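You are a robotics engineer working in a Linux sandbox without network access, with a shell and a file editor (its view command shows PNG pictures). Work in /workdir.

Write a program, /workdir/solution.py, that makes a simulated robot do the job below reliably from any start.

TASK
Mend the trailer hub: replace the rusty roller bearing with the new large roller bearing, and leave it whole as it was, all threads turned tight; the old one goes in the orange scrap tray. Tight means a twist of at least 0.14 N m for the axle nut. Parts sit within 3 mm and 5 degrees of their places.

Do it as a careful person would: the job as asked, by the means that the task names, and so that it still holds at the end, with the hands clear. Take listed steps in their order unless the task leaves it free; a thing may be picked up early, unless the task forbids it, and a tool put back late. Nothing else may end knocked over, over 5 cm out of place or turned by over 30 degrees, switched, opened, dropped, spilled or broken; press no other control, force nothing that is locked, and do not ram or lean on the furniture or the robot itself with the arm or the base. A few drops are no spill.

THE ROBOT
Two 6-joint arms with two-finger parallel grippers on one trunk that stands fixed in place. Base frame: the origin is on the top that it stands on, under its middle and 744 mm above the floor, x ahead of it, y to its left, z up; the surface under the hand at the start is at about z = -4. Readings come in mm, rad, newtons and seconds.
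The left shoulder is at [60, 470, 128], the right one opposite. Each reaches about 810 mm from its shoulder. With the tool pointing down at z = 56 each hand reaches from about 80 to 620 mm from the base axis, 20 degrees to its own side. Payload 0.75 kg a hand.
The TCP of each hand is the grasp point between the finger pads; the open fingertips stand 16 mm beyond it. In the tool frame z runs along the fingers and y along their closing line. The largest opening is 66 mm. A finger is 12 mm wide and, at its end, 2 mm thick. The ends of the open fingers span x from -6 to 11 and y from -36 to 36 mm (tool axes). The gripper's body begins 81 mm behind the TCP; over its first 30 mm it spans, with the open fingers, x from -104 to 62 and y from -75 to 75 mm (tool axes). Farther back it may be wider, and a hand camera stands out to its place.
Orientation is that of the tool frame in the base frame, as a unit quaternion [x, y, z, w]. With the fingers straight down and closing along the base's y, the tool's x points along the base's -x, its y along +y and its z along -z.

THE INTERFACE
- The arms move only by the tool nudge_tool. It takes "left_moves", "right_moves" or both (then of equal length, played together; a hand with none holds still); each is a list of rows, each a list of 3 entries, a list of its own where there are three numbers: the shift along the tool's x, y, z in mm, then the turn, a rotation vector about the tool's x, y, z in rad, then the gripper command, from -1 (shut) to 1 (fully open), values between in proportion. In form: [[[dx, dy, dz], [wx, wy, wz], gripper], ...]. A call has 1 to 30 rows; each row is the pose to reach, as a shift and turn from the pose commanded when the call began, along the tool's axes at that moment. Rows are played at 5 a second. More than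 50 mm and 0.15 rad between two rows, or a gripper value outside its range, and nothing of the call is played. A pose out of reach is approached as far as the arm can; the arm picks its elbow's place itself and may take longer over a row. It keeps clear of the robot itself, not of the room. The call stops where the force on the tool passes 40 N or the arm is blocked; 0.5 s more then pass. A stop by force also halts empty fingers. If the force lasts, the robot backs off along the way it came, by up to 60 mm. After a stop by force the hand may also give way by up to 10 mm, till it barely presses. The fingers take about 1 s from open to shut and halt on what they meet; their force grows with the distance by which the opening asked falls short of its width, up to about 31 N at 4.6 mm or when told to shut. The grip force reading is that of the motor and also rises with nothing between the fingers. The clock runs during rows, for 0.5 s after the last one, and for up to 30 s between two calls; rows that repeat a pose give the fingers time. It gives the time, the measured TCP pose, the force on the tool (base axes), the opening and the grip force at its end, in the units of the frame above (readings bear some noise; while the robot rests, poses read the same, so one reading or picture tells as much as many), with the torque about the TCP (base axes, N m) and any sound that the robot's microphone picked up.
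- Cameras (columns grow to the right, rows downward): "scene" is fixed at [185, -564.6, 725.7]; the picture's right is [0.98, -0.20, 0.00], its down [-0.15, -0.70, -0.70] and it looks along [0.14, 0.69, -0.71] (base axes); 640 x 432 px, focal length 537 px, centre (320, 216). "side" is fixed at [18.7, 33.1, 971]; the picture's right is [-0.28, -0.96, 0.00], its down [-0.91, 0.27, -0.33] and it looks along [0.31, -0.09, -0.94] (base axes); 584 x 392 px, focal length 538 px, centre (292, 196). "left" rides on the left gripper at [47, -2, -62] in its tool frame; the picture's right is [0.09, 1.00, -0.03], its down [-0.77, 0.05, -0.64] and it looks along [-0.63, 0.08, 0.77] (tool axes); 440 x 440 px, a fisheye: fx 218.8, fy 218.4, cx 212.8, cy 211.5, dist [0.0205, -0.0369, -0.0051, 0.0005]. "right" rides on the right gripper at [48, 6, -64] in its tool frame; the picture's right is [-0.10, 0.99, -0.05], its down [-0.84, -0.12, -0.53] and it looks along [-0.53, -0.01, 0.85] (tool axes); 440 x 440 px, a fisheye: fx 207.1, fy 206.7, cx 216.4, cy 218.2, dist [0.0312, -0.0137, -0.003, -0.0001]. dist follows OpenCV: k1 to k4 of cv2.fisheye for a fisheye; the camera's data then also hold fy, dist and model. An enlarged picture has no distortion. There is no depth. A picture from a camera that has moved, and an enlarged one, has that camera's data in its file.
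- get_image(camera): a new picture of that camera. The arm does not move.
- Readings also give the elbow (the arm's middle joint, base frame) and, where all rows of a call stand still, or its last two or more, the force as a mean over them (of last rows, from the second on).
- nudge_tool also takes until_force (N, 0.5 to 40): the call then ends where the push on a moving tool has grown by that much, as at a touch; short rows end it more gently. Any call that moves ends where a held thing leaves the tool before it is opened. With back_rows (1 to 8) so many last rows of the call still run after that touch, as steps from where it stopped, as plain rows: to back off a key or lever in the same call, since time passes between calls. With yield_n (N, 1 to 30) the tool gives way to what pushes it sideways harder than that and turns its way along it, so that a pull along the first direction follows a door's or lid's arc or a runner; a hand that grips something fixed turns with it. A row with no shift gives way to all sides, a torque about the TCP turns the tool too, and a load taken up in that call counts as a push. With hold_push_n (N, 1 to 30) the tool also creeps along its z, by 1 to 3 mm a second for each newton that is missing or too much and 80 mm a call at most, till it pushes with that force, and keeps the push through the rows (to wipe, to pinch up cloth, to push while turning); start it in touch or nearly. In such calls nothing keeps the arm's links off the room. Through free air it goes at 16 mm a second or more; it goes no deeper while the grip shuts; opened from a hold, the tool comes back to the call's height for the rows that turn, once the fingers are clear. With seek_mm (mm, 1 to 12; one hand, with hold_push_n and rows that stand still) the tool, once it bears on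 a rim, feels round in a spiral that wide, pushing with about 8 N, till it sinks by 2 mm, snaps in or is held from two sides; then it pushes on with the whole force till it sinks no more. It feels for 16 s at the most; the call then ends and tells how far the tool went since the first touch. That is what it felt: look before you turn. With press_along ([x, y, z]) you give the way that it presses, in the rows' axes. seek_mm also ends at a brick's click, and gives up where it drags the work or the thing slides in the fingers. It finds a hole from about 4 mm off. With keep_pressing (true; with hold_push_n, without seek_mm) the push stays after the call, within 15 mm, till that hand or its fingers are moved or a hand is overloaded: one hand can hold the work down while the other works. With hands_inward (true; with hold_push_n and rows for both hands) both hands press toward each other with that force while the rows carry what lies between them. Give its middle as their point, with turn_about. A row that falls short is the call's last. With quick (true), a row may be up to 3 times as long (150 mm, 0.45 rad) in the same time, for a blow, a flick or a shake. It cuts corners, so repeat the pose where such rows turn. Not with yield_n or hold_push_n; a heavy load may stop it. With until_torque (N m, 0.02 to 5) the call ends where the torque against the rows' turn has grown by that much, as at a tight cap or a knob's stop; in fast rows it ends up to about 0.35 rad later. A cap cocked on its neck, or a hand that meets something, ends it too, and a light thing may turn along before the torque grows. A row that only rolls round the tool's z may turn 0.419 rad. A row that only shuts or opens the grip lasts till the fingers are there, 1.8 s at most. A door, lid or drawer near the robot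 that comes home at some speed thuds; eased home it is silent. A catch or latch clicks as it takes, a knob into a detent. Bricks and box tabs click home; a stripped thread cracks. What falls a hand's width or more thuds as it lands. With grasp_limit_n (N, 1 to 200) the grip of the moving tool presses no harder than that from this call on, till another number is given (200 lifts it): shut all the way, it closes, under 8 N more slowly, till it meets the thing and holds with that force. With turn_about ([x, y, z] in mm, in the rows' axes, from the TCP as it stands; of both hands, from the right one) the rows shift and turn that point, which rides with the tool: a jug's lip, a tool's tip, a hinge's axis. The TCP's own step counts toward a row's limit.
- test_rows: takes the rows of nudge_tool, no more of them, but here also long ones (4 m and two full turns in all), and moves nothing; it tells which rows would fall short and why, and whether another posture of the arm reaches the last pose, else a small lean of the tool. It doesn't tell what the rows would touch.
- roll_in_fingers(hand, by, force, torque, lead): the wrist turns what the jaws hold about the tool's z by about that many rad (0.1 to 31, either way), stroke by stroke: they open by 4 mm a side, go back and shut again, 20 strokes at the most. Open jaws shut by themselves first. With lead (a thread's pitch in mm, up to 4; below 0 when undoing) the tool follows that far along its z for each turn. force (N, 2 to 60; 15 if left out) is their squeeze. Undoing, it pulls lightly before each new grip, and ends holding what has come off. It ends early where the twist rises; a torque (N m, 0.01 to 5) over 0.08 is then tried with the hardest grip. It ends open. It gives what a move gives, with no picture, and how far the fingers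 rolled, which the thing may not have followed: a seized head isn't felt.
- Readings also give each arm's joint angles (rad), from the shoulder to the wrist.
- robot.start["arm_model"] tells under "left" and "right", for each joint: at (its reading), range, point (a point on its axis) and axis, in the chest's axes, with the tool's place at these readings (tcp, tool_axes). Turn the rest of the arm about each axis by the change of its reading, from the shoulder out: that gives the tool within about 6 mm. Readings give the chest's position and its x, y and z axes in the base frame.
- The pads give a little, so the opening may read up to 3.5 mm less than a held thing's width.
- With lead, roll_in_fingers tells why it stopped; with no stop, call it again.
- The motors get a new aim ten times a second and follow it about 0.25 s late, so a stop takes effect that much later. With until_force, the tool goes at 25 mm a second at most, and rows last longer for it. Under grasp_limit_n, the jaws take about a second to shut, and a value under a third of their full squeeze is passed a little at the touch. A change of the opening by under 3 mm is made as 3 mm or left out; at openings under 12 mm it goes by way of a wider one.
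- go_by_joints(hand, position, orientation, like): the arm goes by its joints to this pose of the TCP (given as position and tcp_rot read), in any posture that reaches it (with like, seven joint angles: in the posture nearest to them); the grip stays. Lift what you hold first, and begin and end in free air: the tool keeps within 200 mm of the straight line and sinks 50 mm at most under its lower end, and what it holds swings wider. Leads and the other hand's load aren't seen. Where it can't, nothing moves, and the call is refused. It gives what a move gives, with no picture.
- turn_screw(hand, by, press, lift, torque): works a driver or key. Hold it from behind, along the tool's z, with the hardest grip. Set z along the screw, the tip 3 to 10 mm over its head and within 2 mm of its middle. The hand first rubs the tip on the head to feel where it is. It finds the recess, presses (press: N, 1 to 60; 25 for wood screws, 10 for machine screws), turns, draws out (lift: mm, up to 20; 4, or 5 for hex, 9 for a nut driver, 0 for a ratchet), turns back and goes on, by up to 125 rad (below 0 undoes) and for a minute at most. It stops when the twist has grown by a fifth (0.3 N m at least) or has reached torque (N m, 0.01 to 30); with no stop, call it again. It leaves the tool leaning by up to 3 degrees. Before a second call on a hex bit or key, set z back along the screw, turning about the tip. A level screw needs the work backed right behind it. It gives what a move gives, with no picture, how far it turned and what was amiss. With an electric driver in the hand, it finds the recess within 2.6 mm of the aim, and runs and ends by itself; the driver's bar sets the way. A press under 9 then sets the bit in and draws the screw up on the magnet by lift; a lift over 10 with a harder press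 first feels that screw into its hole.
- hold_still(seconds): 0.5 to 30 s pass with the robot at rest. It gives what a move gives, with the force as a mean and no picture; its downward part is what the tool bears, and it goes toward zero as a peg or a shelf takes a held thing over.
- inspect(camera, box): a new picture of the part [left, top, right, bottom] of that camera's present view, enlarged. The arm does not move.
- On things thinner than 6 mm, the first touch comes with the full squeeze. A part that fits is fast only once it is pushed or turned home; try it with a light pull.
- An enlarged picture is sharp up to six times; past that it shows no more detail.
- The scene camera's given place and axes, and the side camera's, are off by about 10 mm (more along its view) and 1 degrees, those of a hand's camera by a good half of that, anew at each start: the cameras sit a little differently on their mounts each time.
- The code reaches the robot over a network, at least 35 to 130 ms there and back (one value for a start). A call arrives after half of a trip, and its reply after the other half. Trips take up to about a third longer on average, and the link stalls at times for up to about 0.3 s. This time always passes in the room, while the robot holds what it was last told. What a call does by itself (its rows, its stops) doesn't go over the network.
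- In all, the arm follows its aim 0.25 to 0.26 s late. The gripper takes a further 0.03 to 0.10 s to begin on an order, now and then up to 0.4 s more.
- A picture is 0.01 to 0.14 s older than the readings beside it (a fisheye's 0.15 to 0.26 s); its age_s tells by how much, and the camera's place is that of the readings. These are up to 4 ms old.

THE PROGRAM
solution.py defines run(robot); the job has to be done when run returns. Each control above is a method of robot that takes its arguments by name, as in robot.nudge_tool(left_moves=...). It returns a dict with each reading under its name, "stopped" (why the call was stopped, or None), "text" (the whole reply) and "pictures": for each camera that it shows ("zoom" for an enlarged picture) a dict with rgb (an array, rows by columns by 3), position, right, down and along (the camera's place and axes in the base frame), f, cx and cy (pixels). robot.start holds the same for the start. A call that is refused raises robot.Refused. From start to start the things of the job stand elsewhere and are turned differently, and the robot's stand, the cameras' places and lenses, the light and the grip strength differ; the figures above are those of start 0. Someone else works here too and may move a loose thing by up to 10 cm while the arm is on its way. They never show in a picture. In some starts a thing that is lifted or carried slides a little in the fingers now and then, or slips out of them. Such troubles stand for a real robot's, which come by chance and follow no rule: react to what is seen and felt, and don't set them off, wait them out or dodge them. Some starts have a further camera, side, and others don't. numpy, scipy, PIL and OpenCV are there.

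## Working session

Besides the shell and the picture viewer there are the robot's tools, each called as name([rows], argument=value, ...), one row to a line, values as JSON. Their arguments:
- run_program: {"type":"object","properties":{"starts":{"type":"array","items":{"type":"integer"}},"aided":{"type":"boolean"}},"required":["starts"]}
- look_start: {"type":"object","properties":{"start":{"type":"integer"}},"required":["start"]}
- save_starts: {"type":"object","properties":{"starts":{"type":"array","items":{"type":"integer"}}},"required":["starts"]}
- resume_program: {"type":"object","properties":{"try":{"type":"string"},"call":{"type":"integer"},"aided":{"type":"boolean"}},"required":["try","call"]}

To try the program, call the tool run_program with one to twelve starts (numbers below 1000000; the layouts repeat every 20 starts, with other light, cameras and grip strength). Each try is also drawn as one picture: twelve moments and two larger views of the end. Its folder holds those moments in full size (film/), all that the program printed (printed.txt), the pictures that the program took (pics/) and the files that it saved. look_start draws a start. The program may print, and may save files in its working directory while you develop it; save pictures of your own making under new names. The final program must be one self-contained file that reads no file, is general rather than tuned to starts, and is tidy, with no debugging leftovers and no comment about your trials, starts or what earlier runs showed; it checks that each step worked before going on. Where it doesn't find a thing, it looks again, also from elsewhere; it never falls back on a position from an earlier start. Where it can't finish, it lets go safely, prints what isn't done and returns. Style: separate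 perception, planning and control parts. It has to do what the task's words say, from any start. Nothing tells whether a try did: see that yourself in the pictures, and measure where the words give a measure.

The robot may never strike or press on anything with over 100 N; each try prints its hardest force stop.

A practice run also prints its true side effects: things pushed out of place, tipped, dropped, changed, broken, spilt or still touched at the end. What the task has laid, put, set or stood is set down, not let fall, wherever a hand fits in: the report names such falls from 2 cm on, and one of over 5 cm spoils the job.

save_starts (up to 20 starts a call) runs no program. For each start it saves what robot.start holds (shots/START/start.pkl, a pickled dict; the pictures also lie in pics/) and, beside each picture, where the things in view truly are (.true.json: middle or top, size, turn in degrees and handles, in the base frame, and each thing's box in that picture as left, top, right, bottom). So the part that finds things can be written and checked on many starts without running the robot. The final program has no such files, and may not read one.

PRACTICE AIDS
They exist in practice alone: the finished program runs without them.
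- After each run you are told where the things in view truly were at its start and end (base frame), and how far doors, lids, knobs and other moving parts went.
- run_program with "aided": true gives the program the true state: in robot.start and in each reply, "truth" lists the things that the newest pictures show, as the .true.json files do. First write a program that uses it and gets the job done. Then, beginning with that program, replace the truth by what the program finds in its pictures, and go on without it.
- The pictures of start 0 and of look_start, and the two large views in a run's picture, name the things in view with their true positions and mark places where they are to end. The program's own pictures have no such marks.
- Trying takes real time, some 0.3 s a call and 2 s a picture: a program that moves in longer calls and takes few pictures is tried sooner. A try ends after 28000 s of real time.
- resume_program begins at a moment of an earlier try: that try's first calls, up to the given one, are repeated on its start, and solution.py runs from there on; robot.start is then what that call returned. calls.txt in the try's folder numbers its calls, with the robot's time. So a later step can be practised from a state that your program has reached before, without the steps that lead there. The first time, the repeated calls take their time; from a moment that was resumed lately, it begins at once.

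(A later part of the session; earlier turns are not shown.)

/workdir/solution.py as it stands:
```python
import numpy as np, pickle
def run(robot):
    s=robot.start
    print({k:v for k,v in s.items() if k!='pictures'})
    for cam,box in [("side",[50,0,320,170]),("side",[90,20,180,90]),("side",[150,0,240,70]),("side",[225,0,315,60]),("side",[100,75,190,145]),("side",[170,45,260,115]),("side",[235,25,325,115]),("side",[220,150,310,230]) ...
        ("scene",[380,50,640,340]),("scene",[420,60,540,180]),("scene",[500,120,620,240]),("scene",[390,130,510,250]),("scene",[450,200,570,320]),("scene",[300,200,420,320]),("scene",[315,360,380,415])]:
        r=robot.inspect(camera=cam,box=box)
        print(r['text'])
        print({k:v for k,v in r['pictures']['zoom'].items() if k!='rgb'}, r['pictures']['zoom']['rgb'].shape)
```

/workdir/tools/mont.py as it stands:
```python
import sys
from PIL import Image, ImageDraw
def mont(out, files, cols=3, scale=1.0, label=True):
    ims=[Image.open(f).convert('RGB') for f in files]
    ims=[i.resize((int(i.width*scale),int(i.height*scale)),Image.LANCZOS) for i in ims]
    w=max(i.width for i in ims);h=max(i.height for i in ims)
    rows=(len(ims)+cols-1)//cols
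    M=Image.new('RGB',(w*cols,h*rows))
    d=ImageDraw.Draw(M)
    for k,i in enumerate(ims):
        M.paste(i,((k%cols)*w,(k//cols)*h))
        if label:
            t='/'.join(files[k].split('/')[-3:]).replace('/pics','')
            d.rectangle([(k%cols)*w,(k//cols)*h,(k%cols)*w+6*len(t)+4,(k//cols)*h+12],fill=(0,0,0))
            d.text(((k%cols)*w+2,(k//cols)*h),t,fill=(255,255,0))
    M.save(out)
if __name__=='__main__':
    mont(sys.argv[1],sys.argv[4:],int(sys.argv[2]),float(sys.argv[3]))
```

View /workdir/view/a.png

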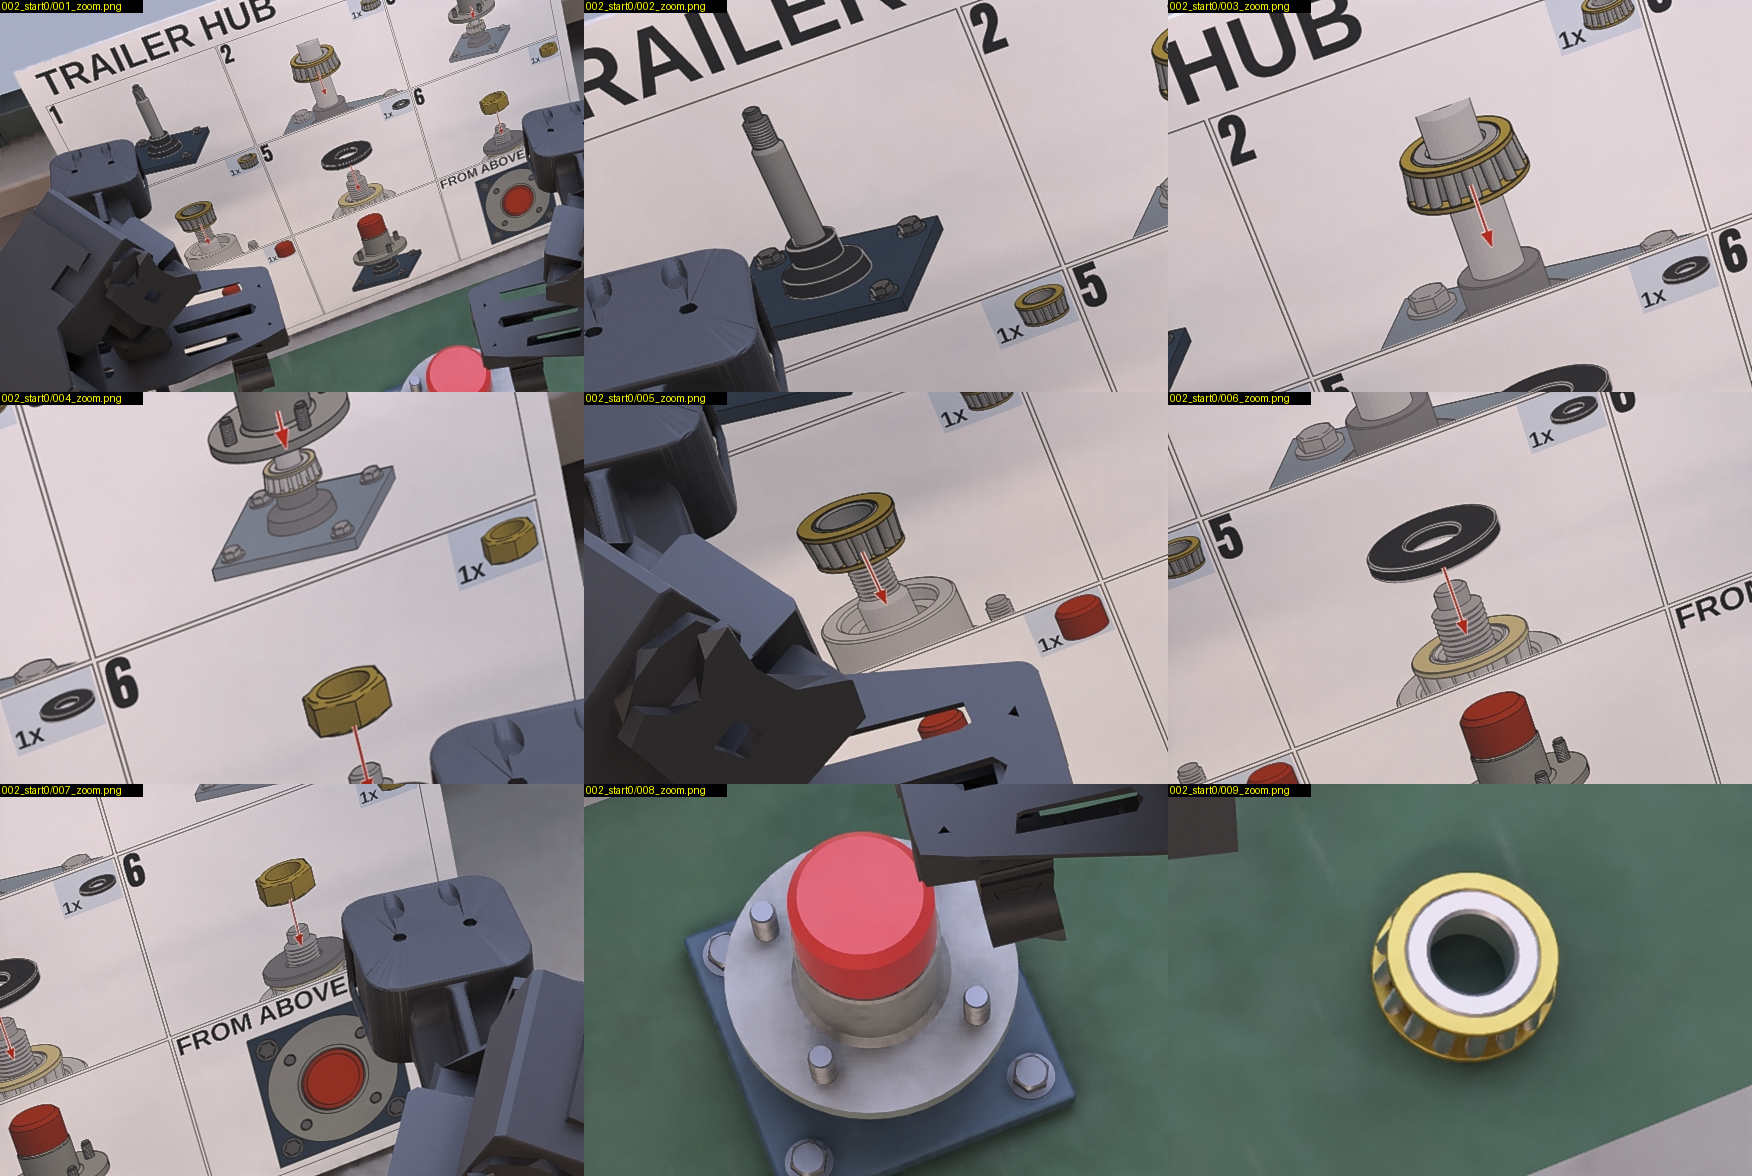

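View /workdir/view/b.png

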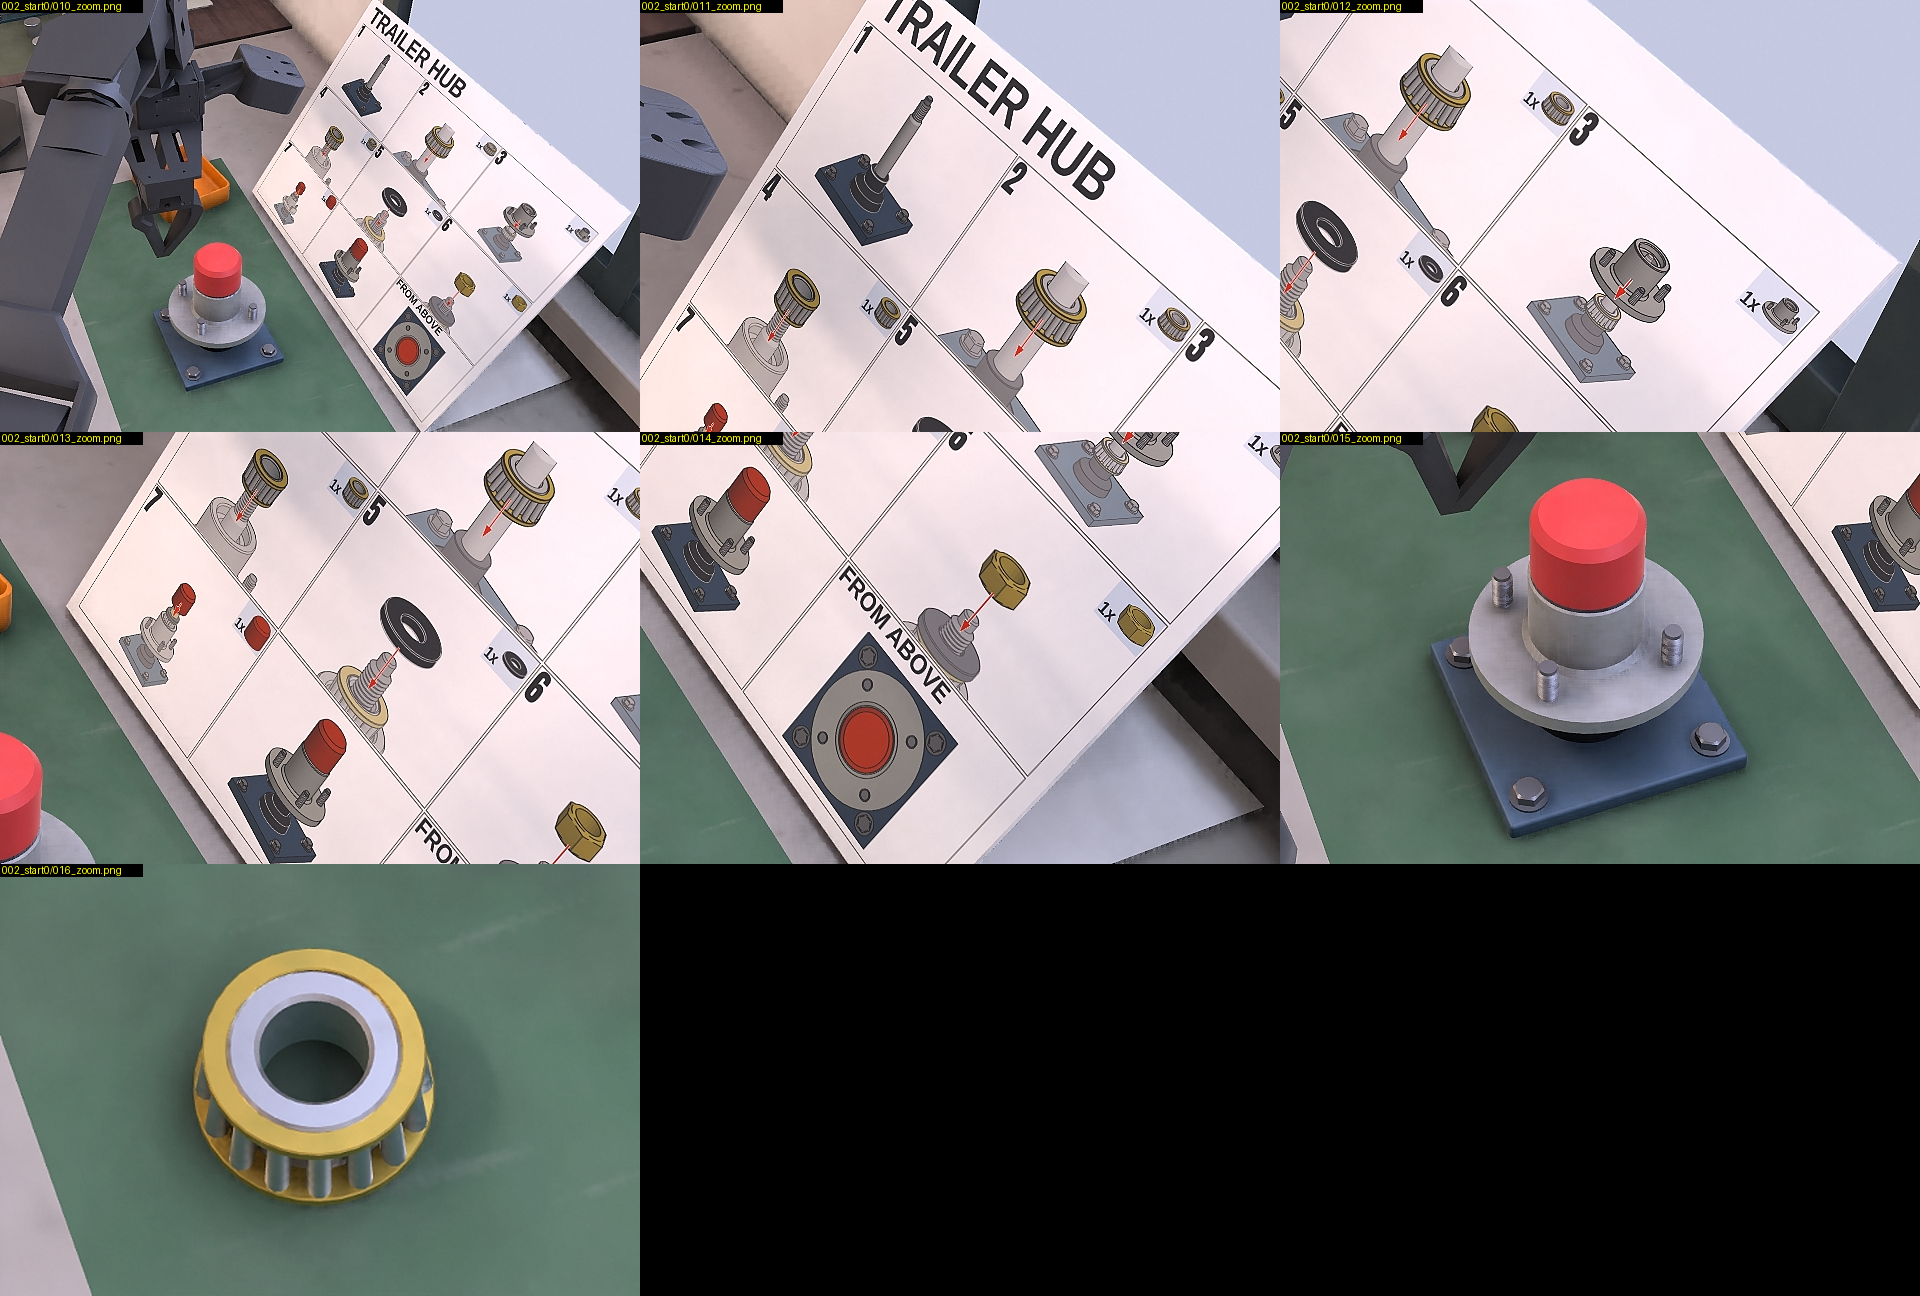

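```bash
cd /workdir && python3 tools/mont.py view/a.png 3 1 shots/[1-9]/pics/000_scene.png; cat > tools/ls_truth.py <<'EOF'
import json,glob,sys,pickle
for s in sys.argv[1:]:
    st=pickle.load(open(f'shots/{s}/start.pkl','rb'))
    T={}
    for f in glob.glob(f'shots/{s}/pics/*.true.json'):
        d=json.load(open(f))
        for t in (d if isinstance(d,list) else d['things']):
            T.setdefault(t['name'],t)
    print('== start',s,list(st['pictures']),'L',st['left_position'],'R',st['right_position'], 'scene',st['pictures']['scene']['position'], st['pictures']['scene']['rgb'].shape, 'side', st['pictures'].get('side',{}).get('position'), st['arm_model']['left']['point'][0], st['chest position'])
    for n,t in T.items():
        if any(k in n for k in('bearing','hub','cap','scrap tray','spindle','axle','washer')):
            print('   ',n,t.get('centre',t.get('middle')),t.get('size'),t.get('yaw'),t.get('tilt'),t.get('foot_top_z'))
    print('    others:',[(n,t.get('centre')[:2] if t.get('centre') else None) for n,t in T.items() if not any(k in n for k in('bearing','hub','cap','scrap'))])
EOF
head -c 600 shots/0/pics/000_scene.true.json; echo; python3 tools/ls_truth.py 0 1 2 3 4 5 6 7 8 9
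```

```text
{"time_s": 0.0, "things": [{"name": "large roller bearing", "centre": [280.0, -205.0, 4.0], "size": [45.0, 45.0, 17.0], "yaw": 168.0, "tilt": 0, "foot_top_z": [-4.0, 12.0], "box": [331, 371, 362, 404]}, {"name": "trailer hub", "centre": [348.0, -7.0, 67.0], "size": [108.0, 108.0, 55.0], "yaw": -84.0, "tilt": 0, "foot_top_z": [40.0, 95.0], "box": [324, 234, 389, 284]}, {"name": "dust cap", "centre": [348.0, -7.0, 114.0], "size": [51.0, 51.0, 34.0], "yaw": -84.0, "tilt": 0, "foot_top_z": [97.0, 131.0], "box": [340, 213, 373, 249]}, {"name": "scrap", "top": [368.0, 259.0, 0.0], "size": [107.0, 93
== start 0 ['scene', 'right', 'left', 'side'] L [312.6, 167.6, 283.1] R [275.0, -92.7, 281.6] scene [ 185.  -564.6  725.7] (432, 640, 3) side [ 18.7  33.1 971. ] [60.0, 470.0, -48.0] [0.1, -0.1, 128.0]
    large roller bearing [280.0, -205.0, 4.0] [45.0, 45.0, 17.0] 168.0 0 [-4.0, 12.0]
    trailer hub [348.0, -7.0, 67.0] [108.0, 108.0, 55.0] -84.0 0 [40.0, 95.0]
    dust cap [348.0, -7.0, 114.0] [51.0, 51.0, 34.0] -84.0 0 [97.0, 131.0]
    orange scrap tray [368.0, 259.0, 10.0] [112.0, 99.0, 30.0] -74.0 0 [-4.0, 25.0]
    trailer hub leaflet [585.0, 35.0, 127.0] [414.0, 190.0, 262.0] -82.0 0 [-4.0, 257.0]
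    others: [('orange blade fuse', [319.0, -362.0]), ('green blade fuse', [349.0, -392.0]), ('yellow blade fuse', [308.0, -434.0]), ('fuse stand', [343.0, -428.0])]
== start 1 ['scene', 'right', 'left', 'side'] L [301.0, 187.9, 278.7] R [281.9, -67.8, 277.6] scene [143.8 693.  725.9] (432, 640, 3) side [383.1 188.9 996.6] [60.0, 470.0, -48.0] [0.1, -0.1, 128.0]
    large roller bearing [334.0, -152.0, 4.0] [43.0, 43.0, 16.0] 0.0 0 [-4.0, 12.0]
    trailer hub [372.0, 106.0, 66.0] [105.0, 105.0, 53.0] -97.0 0 [39.0, 92.0]
    dust cap [372.0, 106.0, 111.0] [49.0, 49.0, 33.0] -97.0 0 [94.0, 128.0]
    orange scrap tray [409.0, 323.0, 10.0] [115.0, 97.0, 28.0] -84.0 0 [-4.0, 24.0]
    trailer hub leaflet [591.0, 67.0, 125.0] [408.0, 187.0, 258.0] -96.0 0 [-4.0, 254.0]
    others: [('orange blade fuse', [199.0, -275.0]), ('green blade fuse', [241.0, -290.0]), ('blue blade fuse', [325.0, -320.0]), ('fuse stand', [251.0, -327.0]), ('yellow blade fuse', [220.0, -349.0]), ('red blade fuse', [262.0, -364.0])]
== start 2 ['scene', 'right', 'left', 'side'] L [279.1, 80.9, 278.3] R [306.4, -177.8, 300.4] scene [ 127.7 -648.3  722.6] (432, 640, 3) side [ -59.5 -375.9 1260.7] [60.0, 470.0, -48.0] [0.0, -0.1, 127.9]
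    large roller bearing [308.0, -179.0, 6.0] [43.0, 43.0, 16.0] -121.0 0 [-2.0, 14.0]
    trailer hub [326.0, -60.0, 67.0] [103.0, 103.0, 52.0] -85.0 0 [40.0, 93.0]
    dust cap [326.0, -60.0, 111.0] [48.0, 48.0, 33.0] -85.0 0 [95.0, 128.0]
    orange scrap tray [371.0, 103.0, 13.0] [119.0, 93.0, 28.0] -116.0 0 [-2.0, 27.0]
    trailer hub leaflet [575.0, -111.0, 123.0] [395.0, 181.0, 250.0] -83.0 0 [-2.0, 248.0]
    others: [('blue blade fuse', [351.0, -463.0]), ('orange blade fuse', [307.0, -480.0]), ('green blade fuse', [263.0, -498.0]), ('yellow blade fuse', [376.0, -525.0])]
== start 3 ['scene', 'right', 'left', 'side'] L [280.4, 78.1, 286.1] R [284.7, -211.8, 286.1] scene [-335.7  673.7  988.3] (432, 640, 3) side [  67.3  -48.  1034. ] [60.0, 470.0, -48.0] [-0.1, -0.1, 128.0]
    large roller bearing [226.0, -174.0, 7.0] [45.0, 45.0, 17.0] -15.0 0 [-1.0, 16.0]
    trailer hub [332.0, -76.0, 71.0] [109.0, 109.0, 55.0] -94.0 0 [43.0, 99.0]
    dust cap [332.0, -76.0, 118.0] [51.0, 51.0, 35.0] -94.0 0 [101.0, 135.0]
    orange scrap tray [312.0, 167.0, 13.0] [113.0, 99.0, 28.0] -109.0 0 [-1.0, 27.0]
    trailer hub leaflet [511.0, -171.0, 124.0] [396.0, 182.0, 250.0] -88.0 0 [-1.0, 249.0]
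    others: [('orange blade fuse', [295.0, -464.0]), ('green blade fuse', [250.0, -464.0]), ('blue blade fuse', [339.0, -465.0]), ('fuse stand', [272.0, -496.0]), ('red blade fuse', [294.0, -527.0]), ('yellow blade fuse', [250.0, -527.0])]
== start 4 ['scene', 'right', 'left', 'side'] L [325.3, 141.9, 280.2] R [323.9, -144.2, 280.1] scene [-112.7 -369.8  776.4] (432, 640, 3) side [ 261.7  199.8 1347. ] [60.0, 470.0, -48.0] [0.0, -0.1, 127.9]
    large roller bearing [408.0, -185.0, 8.0] [43.0, 43.0, 16.0] 11.0 0 [0.0, 16.0]
    trailer hub [332.0, 28.0, 68.0] [104.0, 104.0, 53.0] -91.0 0 [42.0, 95.0]
    dust cap [332.0, 28.0, 113.0] [49.0, 49.0, 33.0] -91.0 0 [97.0, 130.0]
    orange scrap tray [380.0, 231.0, 15.0] [112.0, 93.0, 30.0] -91.0 0 [0.0, 30.0]
    trailer hub leaflet [550.0, -51.0, 130.0] [411.0, 188.0, 260.0] -89.0 0 [0.0, 259.0]
    others: [('orange blade fuse', [252.0, -303.0]), ('green blade fuse', [296.0, -317.0]), ('blue blade fuse', [385.0, -344.0]), ('fuse stand', [309.0, -355.0]), ('yellow blade fuse', [277.0, -379.0]), ('red blade fuse', [322.0, -393.0])]
== start 5 ['scene', 'right', 'left', 'side'] L [302.3, 185.6, 284.3] R [272.8, -98.4, 283.6] scene [-144.3  443.2  801.4] (432, 640, 3) side [ 137.6  163.1 1349.3] [60.0, 470.0, -48.0] [0.1, -0.2, 128.1]
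    large roller bearing [241.0, -108.0, 6.0] [45.0, 45.0, 17.0] 22.0 0 [-2.0, 15.0]
    trailer hub [341.0, -11.0, 69.0] [108.0, 108.0, 55.0] -87.0 0 [42.0, 97.0]
    dust cap [341.0, -11.0, 116.0] [51.0, 51.0, 34.0] -87.0 0 [99.0, 133.0]
    orange scrap tray [327.0, 224.0, 12.0] [119.0, 95.0, 28.0] -55.0 0 [-2.0, 26.0]
    trailer hub leaflet [576.0, 71.0, 121.0] [389.0, 178.0, 246.0] -80.0 0 [-2.0, 243.0]
    others: [('orange blade fuse', [265.0, -361.0]), ('green blade fuse', [296.0, -389.0]), ('yellow blade fuse', [257.0, -433.0]), ('fuse stand', [292.0, -425.0]), ('blue blade fuse', [358.0, -444.0]), ('red blade fuse', [288.0, -460.0])]
== start 6 ['scene', 'right', 'left', 'side'] L [355.4, 271.2, 277.9] R [285.6, -52.0, 275.1] scene [-156.2  949.4 1454. ] (432, 640, 3) side [165.5 412.7 954.9] [60.0, 470.0, -48.0] [0.1, 0.1, 128.0]
    large roller bearing [417.0, -128.0, 6.0] [42.0, 42.0, 16.0] 87.0 0 [-2.0, 13.0]
    trailer hub [369.0, 106.0, 65.0] [102.0, 102.0, 52.0] -97.0 0 [39.0, 91.0]
    dust cap [369.0, 106.0, 109.0] [48.0, 48.0, 32.0] -97.0 0 [93.0, 126.0]
    orange scrap tray [349.0, 326.0, 12.0] [120.0, 95.0, 28.0] -112.0 0 [-2.0, 26.0]
    trailer hub leaflet [622.0, 126.0, 127.0] [410.0, 188.0, 259.0] -98.0 0 [-2.0, 257.0]
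    others: [('orange blade fuse', [271.0, -303.0]), ('blue blade fuse', [315.0, -305.0]), ('green blade fuse', [227.0, -300.0]), ('fuse stand', [248.0, -333.0]), ('red blade fuse', [268.0, -365.0]), ('yellow blade fuse', [312.0, -367.0])]
== start 7 ['scene', 'right', 'left', 'side'] L [286.2, 51.3, 277.0] R [299.4, -190.4, 278.8] scene [-254.8 -558.4 1132.3] (432, 640, 3) side [ -88.2  126.7 1312.8] [60.0, 470.0, -48.0] [-0.1, -0.0, 127.9]
    large roller bearing [245.0, -210.0, 5.0] [43.0, 43.0, 16.0] 31.0 0 [-3.0, 13.0]
    trailer hub [329.0, -68.0, 66.0] [104.0, 104.0, 53.0] -88.0 0 [39.0, 92.0]
    dust cap [329.0, -68.0, 111.0] [49.0, 49.0, 33.0] -88.0 0 [94.0, 127.0]
    orange scrap tray [300.0, 138.0, 12.0] [113.0, 94.0, 30.0] -68.0 0 [-3.0, 27.0]
    trailer hub leaflet [530.0, -129.0, 127.0] [412.0, 189.0, 260.0] -89.0 0 [-3.0, 257.0]
    others: [('blue blade fuse', [350.0, -506.0]), ('orange blade fuse', [308.0, -510.0]), ('green blade fuse', [266.0, -515.0]), ('fuse stand', [290.0, -542.0])]
== start 8 ['scene', 'right', 'left', 'side'] L [277.2, 87.0, 280.1] R [285.5, -210.8, 280.9] scene [451.5 544.4 708. ] (432, 640, 3) side [-113.7  131.4 1281.3] [60.0, 470.0, -48.0] [0.3, -0.1, 128.1]
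    large roller bearing [224.0, -212.0, 7.0] [43.0, 43.0, 16.0] 179.0 0 [-1.0, 15.0]
    trailer hub [293.0, -76.0, 68.0] [104.0, 104.0, 53.0] -89.0 0 [41.0, 94.0]
    dust cap [293.0, -76.0, 113.0] [49.0, 49.0, 33.0] -89.0 0 [96.0, 130.0]
    orange scrap tray [295.0, 209.0, 13.0] [112.0, 97.0, 30.0] -79.0 0 [-1.0, 28.0]
    trailer hub leaflet [520.0, 11.0, 128.0] [411.0, 189.0, 260.0] -88.0 0 [-1.0, 258.0]
    others: [('green blade fuse', [318.0, -515.0]), ('orange blade fuse', [275.0, -518.0]), ('blue blade fuse', [403.0, -509.0]), ('fuse stand', [341.0, -544.0]), ('yellow blade fuse', [322.0, -576.0]), ('red blade fuse', [365.0, -572.0])]
== start 9 ['scene', 'right', 'left', 'side'] L [303.6, 183.1, 279.7] R [277.2, -86.2, 278.5] scene [-195.6  394.   787.3] (432, 640, 3) side [-414.  -742.  1397.5] [60.0, 470.0, -48.0] [0.1, -0.0, 128.0]
    large roller bearing [278.0, -151.0, 5.0] [43.0, 43.0, 16.0] 171.0 0 [-3.0, 13.0]
    trailer hub [333.0, 20.0, 66.0] [105.0, 105.0, 53.0] -90.0 0 [40.0, 93.0]
    dust cap [333.0, 20.0, 112.0] [49.0, 49.0, 33.0] -90.0 0 [95.0, 128.0]
    orange scrap tray [297.0, 215.0, 12.0] [112.0, 95.0, 30.0] -112.0 0 [-3.0, 26.0]
    trailer hub leaflet [535.0, -73.0, 128.0] [415.0, 190.0, 262.0] -87.0 0 [-3.0, 259.0]
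    others: [('blue blade fuse', [313.0, -364.0]), ('orange blade fuse', [273.0, -379.0]), ('green blade fuse', [233.0, -394.0]), ('yellow blade fuse', [334.0, -420.0]), ('fuse stand', [263.0, -415.0]), ('red blade fuse', [294.0, -435.0])]
```

View /workdir/view/a.png

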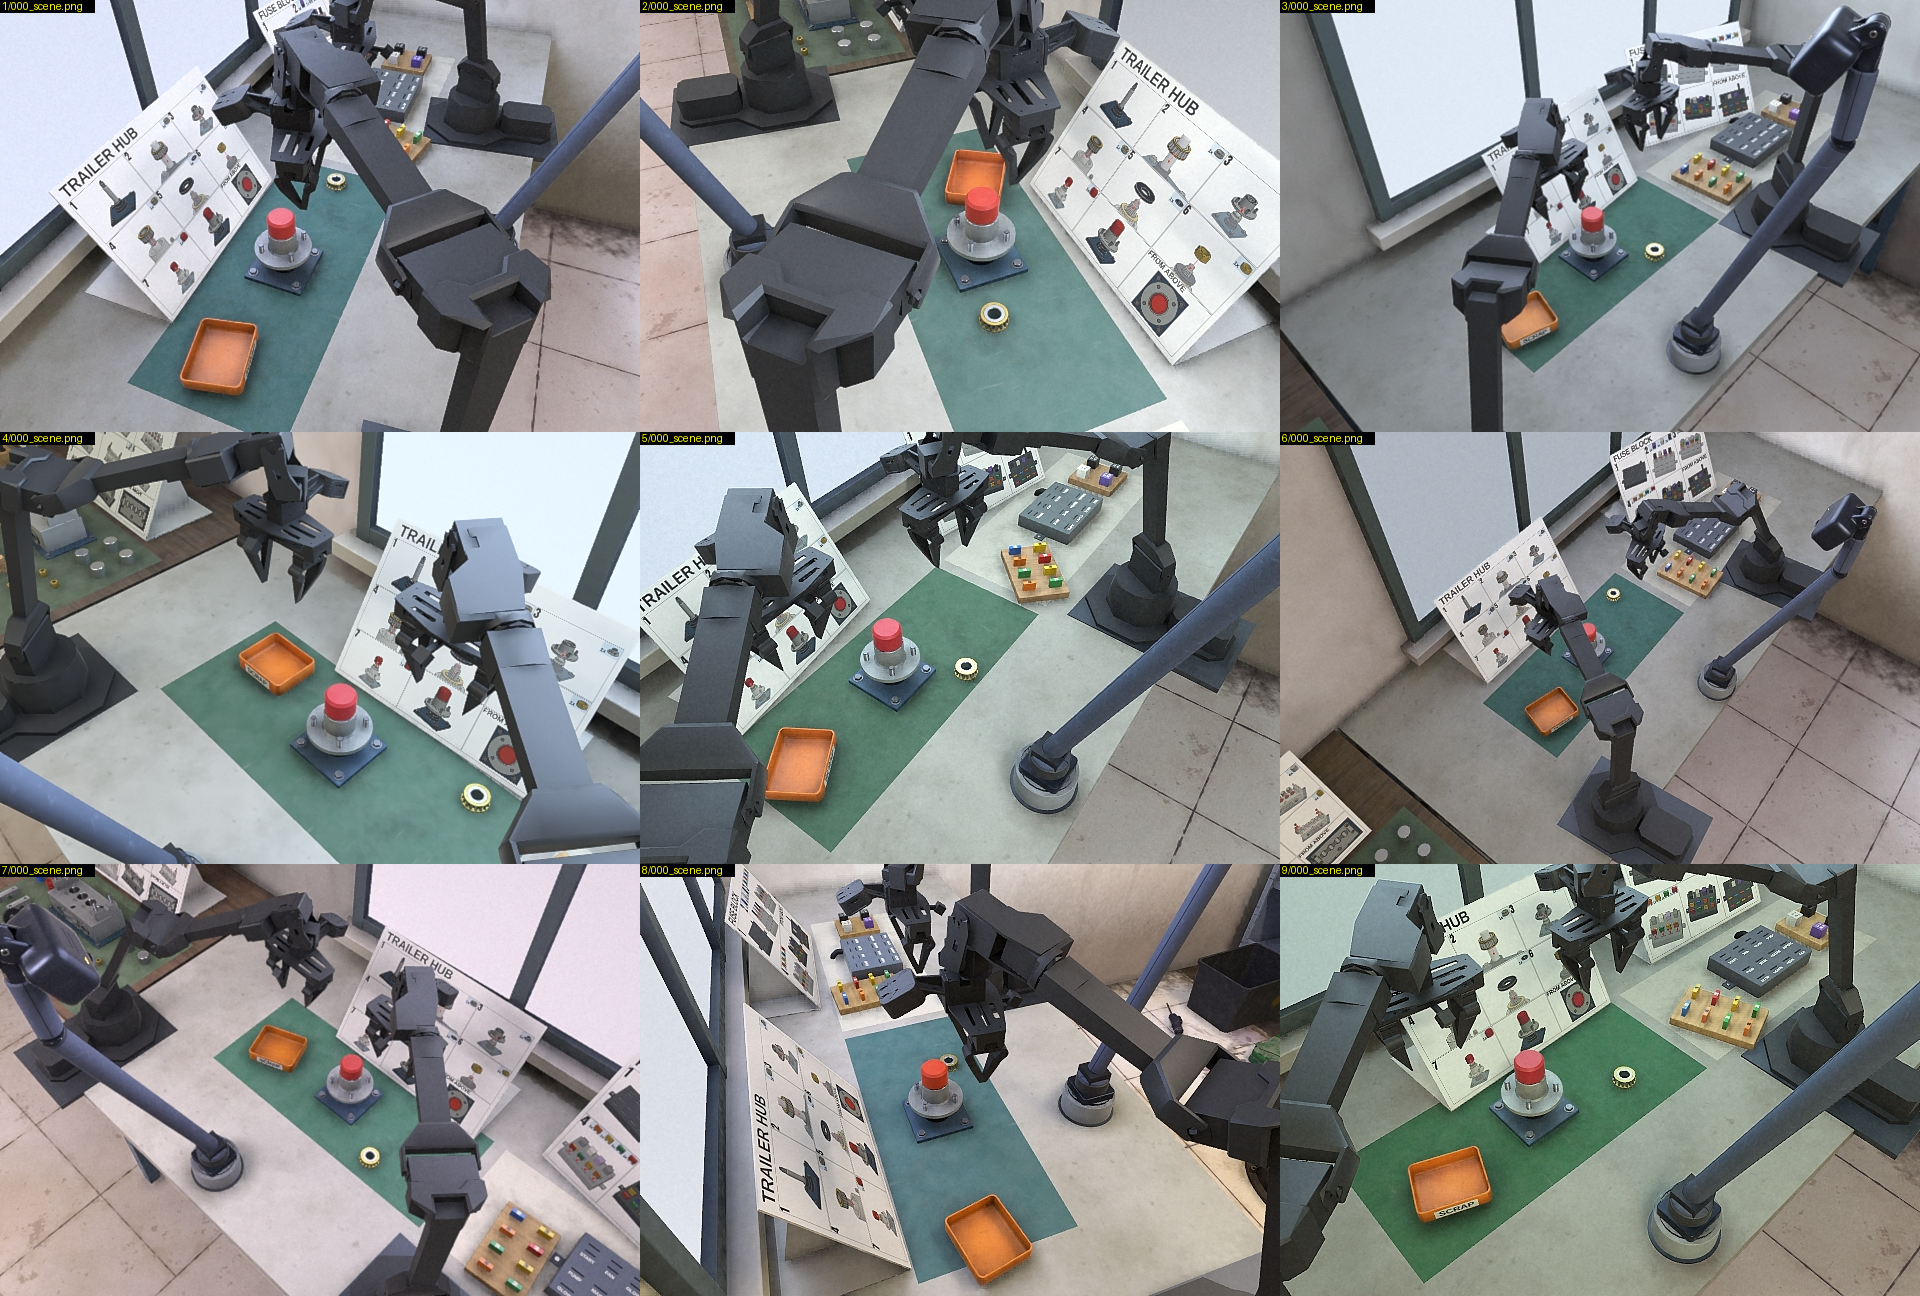

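```bash
cd /workdir && python3 tools/mont.py view/a.png 4 1 shots/[1-6]/pics/000_{right,left}.png; for s in 1 2 3 4 5 6 7 8 9; do python3 - <<EOF
import pickle,numpy as np
from scipy.spatial.transform import Rotation as R
np.set_printoptions(precision=2,suppress=True)
st=pickle.load(open('shots/$s/start.pkl','rb'))
for h in ('left','right'):
    p=st['pictures'][h];Rt=R.from_quat(st[h+'_tcp_rot']).as_matrix()
    print($s,h,Rt.T@(p['position']-st[h+'_position']),Rt.T@p['right'],Rt.T@p['along'],p['f'],p['fy'],p['cx'],p['cy'],p['dist'],p['rgb'].shape)
EOF
done
```

```text
1 left [ 48.89   2.85 -65.28] [ 0.08  1.   -0.01] [-0.6   0.05  0.8 ] 238.2 237.8 215.8 206.8 [-0.02 -0.02 -0.    0.  ] (440, 440, 3)
1 right [ 47.89   8.55 -67.64] [-0.12  0.99 -0.02] [-0.52 -0.04  0.85] 214.9 214.5 221.4 206.8 [ 0.02 -0.03 -0.    0.  ] (440, 440, 3)
2 left [ 52.39   0.85 -65.18] [0.05 1.   0.01] [-0.64  0.03  0.77] 227.8 227.3 225.4 215.2 [ 0.03 -0.02 -0.    0.  ] (440, 440, 3)
2 right [ 51.81   4.42 -63.72] [-0.11  0.99 -0.07] [-0.63 -0.01  0.78] 226.8 226.4 229.8 206.8 [ 0.02 -0.03 -0.01 -0.  ] (440, 440, 3)
3 left [ 48.97   3.42 -68.17] [-0.02  1.   -0.03] [-0.52  0.02  0.85] 210.7 210.3 206.8 214.8 [ 0.04 -0.02 -0.    0.  ] (440, 440, 3)
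3 right [ 46.9    4.13 -66.96] [-0.01  1.    0.05] [-0.55 -0.04  0.84] 207.4 207.1 212.8 219.7 [ 0.05 -0.03 -0.01 -0.  ] (440, 440, 3)
4 left [ 52.24  -4.83 -67.04] [0.03 1.   0.01] [-0.64  0.01  0.77] 210.0 209.7 215.7 216.4 [ 0.02 -0.03 -0.01  0.  ] (440, 440, 3)
4 right [ 51.6   -1.63 -66.18] [-0.11  0.99 -0.11] [-0.57  0.03  0.82] 203.2 202.9 214.6 227.5 [ 0.04 -0.02 -0.    0.  ] (440, 440, 3)
5 left [ 48.09   1.85 -64.8 ] [0.11 0.99 0.07] [-0.56  0.01  0.83] 218.9 218.5 221.3 214.9 [ 0.01 -0.03 -0.   -0.  ] (440, 440, 3)
5 right [ 52.61  -2.01 -67.47] [-0.09  1.    0.  ] [-0.51 -0.05  0.86] 223.2 222.8 207.4 209.2 [ 0.06 -0.03 -0.01 -0.  ] (440, 440, 3)
6 left [ 45.59  -1.59 -64.04] [ 0.03  1.   -0.09] [-0.62  0.09  0.78] 215.3 214.9 214.3 215.3 [ 0.02 -0.03 -0.   -0.  ] (440, 440, 3)
6 right [ 47.58   7.46 -66.53] [-0.02  1.   -0.01] [-0.57 -0.    0.82] 218.3 217.9 217.8 212.0 [ 0.01 -0.02 -0.    0.  ] (440, 440, 3)
7 left [ 53.09  -4.89 -64.96] [-0.01  1.   -0.02] [-0.59  0.01  0.81] 221.4 221.0 215.6 208.6 [ 0.04 -0.04 -0.    0.  ] (440, 440, 3)
7 right [ 47.51   1.29 -63.03] [-0.07  1.   -0.02] [-0.63 -0.03  0.77] 221.7 221.3 228.0 222.4 [ 0.04 -0.02 -0.   -0.  ] (440, 440, 3)
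8 left [ 43.77   3.24 -61.9 ] [0.1  0.99 0.05] [-0.64  0.03  0.77] 234.1 233.7 218.4 206.8 [ 0.01 -0.02 -0.    0.  ] (440, 440, 3)
8 right [ 49.72  -2.92 -65.38] [-0.02  1.    0.04] [-0.54 -0.04  0.84] 217.4 217.0 230.2 220.1 [ 0.02 -0.04 -0.    0.  ] (440, 440, 3)
9 left [ 48.29  -2.09 -64.13] [0.14 0.99 0.07] [-0.61  0.03  0.79] 221.8 221.4 220.6 217.6 [-0.01 -0.03 -0.01 -0.  ] (440, 440, 3)
9 right [ 54.75  -1.18 -68.36] [-0.07  1.    0.01] [-0.55 -0.05  0.84] 216.9 216.5 222.1 211.8 [ 0.02 -0.03 -0.01  0.  ] (440, 440, 3)
```

View /workdir/view/a.png

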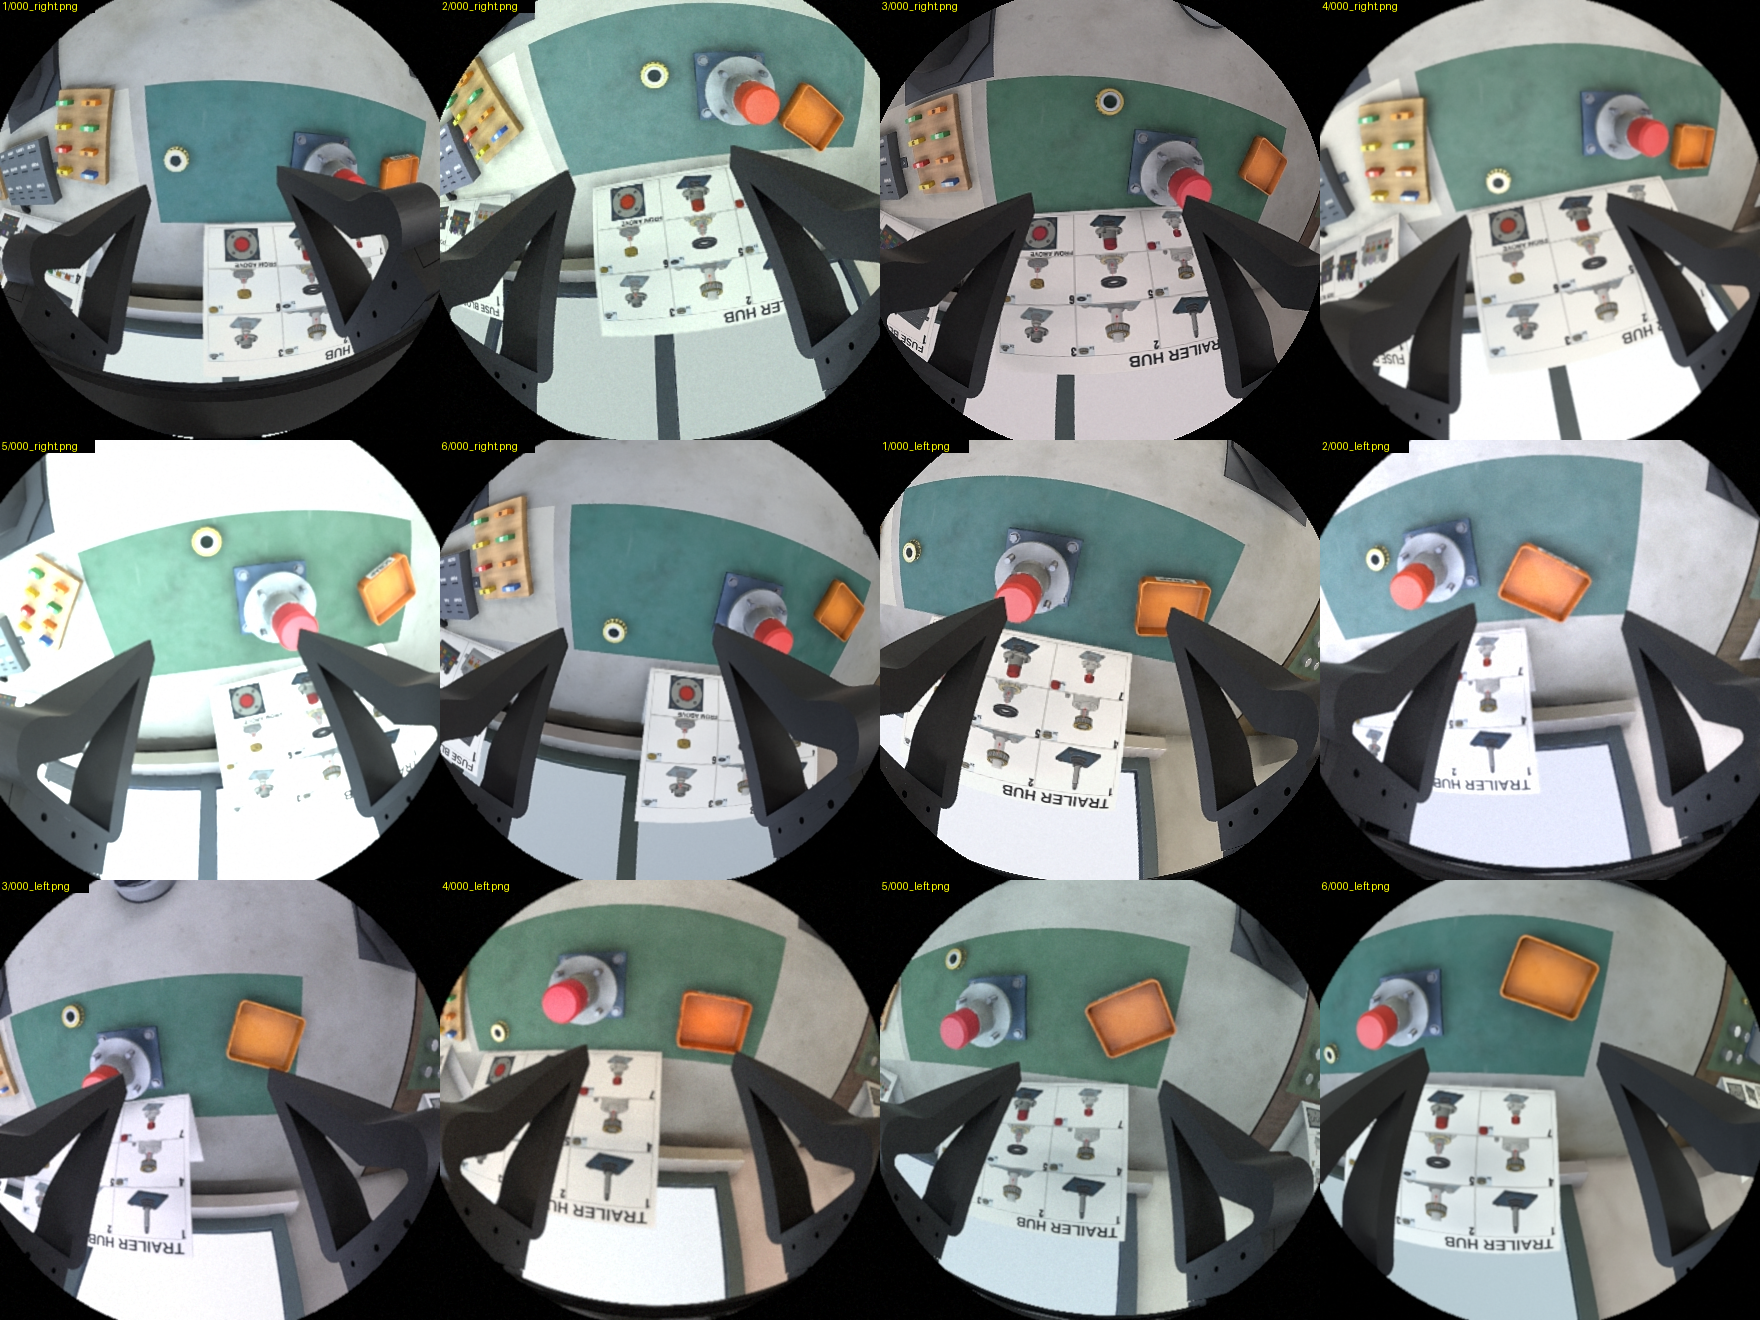

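```bash
cd /workdir && cat > devlib.py <<'EOF'
import numpy as np, pickle, time
from scipy.spatial.transform import Rotation as Rot
np.set_printoptions(precision=2,suppress=True,linewidth=200)
DOWN=np.diag([-1.,1,-1])
def Rz(a): return Rot.from_euler('z',a,degrees=True).as_matrix()
class Dev:
    def __init__(s,robot):
        s.r=robot; s.last=robot.start; s.grip={h:(1.0 if robot.start[h+'_gripper_width']>65 else -1) for h in('left','right')}; s.log=[]; s.n=0
    def call(s,name,**kw):
        r=getattr(s.r,name)(**kw); s.n+=1
        if 'right_position' in r: s.last=r
        s.log.append((name,kw,{k:v for k,v in r.items()},{k:v for k,v in s.last.items() if k not in('pictures','text')}))
        return r
    def pose(s,h): return np.array(s.last[h+'_position']),Rot.from_quat(s.last[h+'_tcp_rot']).as_matrix()
    def show(s,h,tag=''):
        p,R=s.pose(h);l=s.last
        print(f"[{s.n}] {tag} t={l['t']} p={p} tilt={np.degrees(Rot.from_matrix(R@DOWN.T).as_rotvec())} F={l[h+'_wrist_force']} T={l[h+'_torque']} w={l[h+'_gripper_width']} gf={l[h+'_gripper_force']} stop={l['stopped']} pics={list(l.get('pictures',{}))}")
    def rel(s,h,d=(0,0,0),w=(0,0,0),grip=None,step=30,hold=0,**kw):
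        p,R=s.pose(h)
        if grip is not None: s.grip[h]=grip
        d=R.T@np.array(d,float);w=R.T@np.array(w,float)
        n=max(1,int(np.ceil(np.linalg.norm(d)/step)),int(np.ceil(np.linalg.norm(w)/0.12)))
        rows=[[(d*k/n).tolist(),(w*k/n).tolist(),s.grip[h]] for k in range(1,n+1)]
        rows+=rows[-1:]*hold
        return s.call('nudge_tool',**{h+'_moves':rows},**kw)
    def to(s,h,p,R=DOWN,it=1,**kw):
        for i in range(it):
            p0,R0=s.pose(h)
            r=s.rel(h,np.array(p)-p0,Rot.from_matrix(R@R0.T).as_rotvec(),**kw)
            s.show(h,f'to {np.array(p)}')
        return r
    def save(s,name='log.pkl'):
        pickle.dump((s.r.start,s.log),open(name,'wb'))
    def truth(s,name,r=None):
        for t in (r or s.r.start)['truth']:
            if t['name']==name: return t
def g(width): return float(np.clip(width/33-1,-1,1))
EOF
cat > exp.py <<'EOF'
def run(robot):
    D=Dev(robot);h='right'
    c=np.array(D.truth('dust cap')['centre'])
    r=D.to('left',[250,330,283],it=1)
    print(r['text']); print(r.keys())
    D.to(h,[c[0],c[1],230],it=4)
    r=D.call('get_image',camera=h); print(r['text'],r.keys())
    for box in ([0,0,440,440],[110,110,330,330],[110,40,330,260],[100,170,180,250],[250,150,330,230]):
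        r=D.call('inspect',camera=h,box=box); print(r['text'],{k:v for k,v in r['pictures']['zoom'].items() if k!='rgb'})
    for ax in range(3):
        for sg in (1,-1):
            for i in range(8):
                d=np.zeros(3);d[ax]=sg*1.0
                D.rel(h,d);D.show(h,f'step {d}')
    for p,yaw in (([0,0,280],0),([0,0,180],0),([0,0,180],40),([0,0,180],-40),([0,0,180],80),([-60,0,180],0),([0,-80,180],0),([0,80,180],0),([-100,-150,180],0),([-100,-150,80],0),([-150,0,80],0),([-120,120,80],0),([-120,120,200],0),([0,0,200],0)):
        D.to(h,[c[0]+p[0],c[1]+p[1],p[2]],Rz(yaw)@DOWN,it=2)
        D.call('get_image',camera=h)
    for w in (40,20,0):
        D.rel(h,grip=g(w));D.show(h,f'grip {w}')
        D.call('inspect',camera=h,box=[130,110,300,280])
    D.save()
EOF
cat devlib.py exp.py > solution.py
```

```text
(no output)
```

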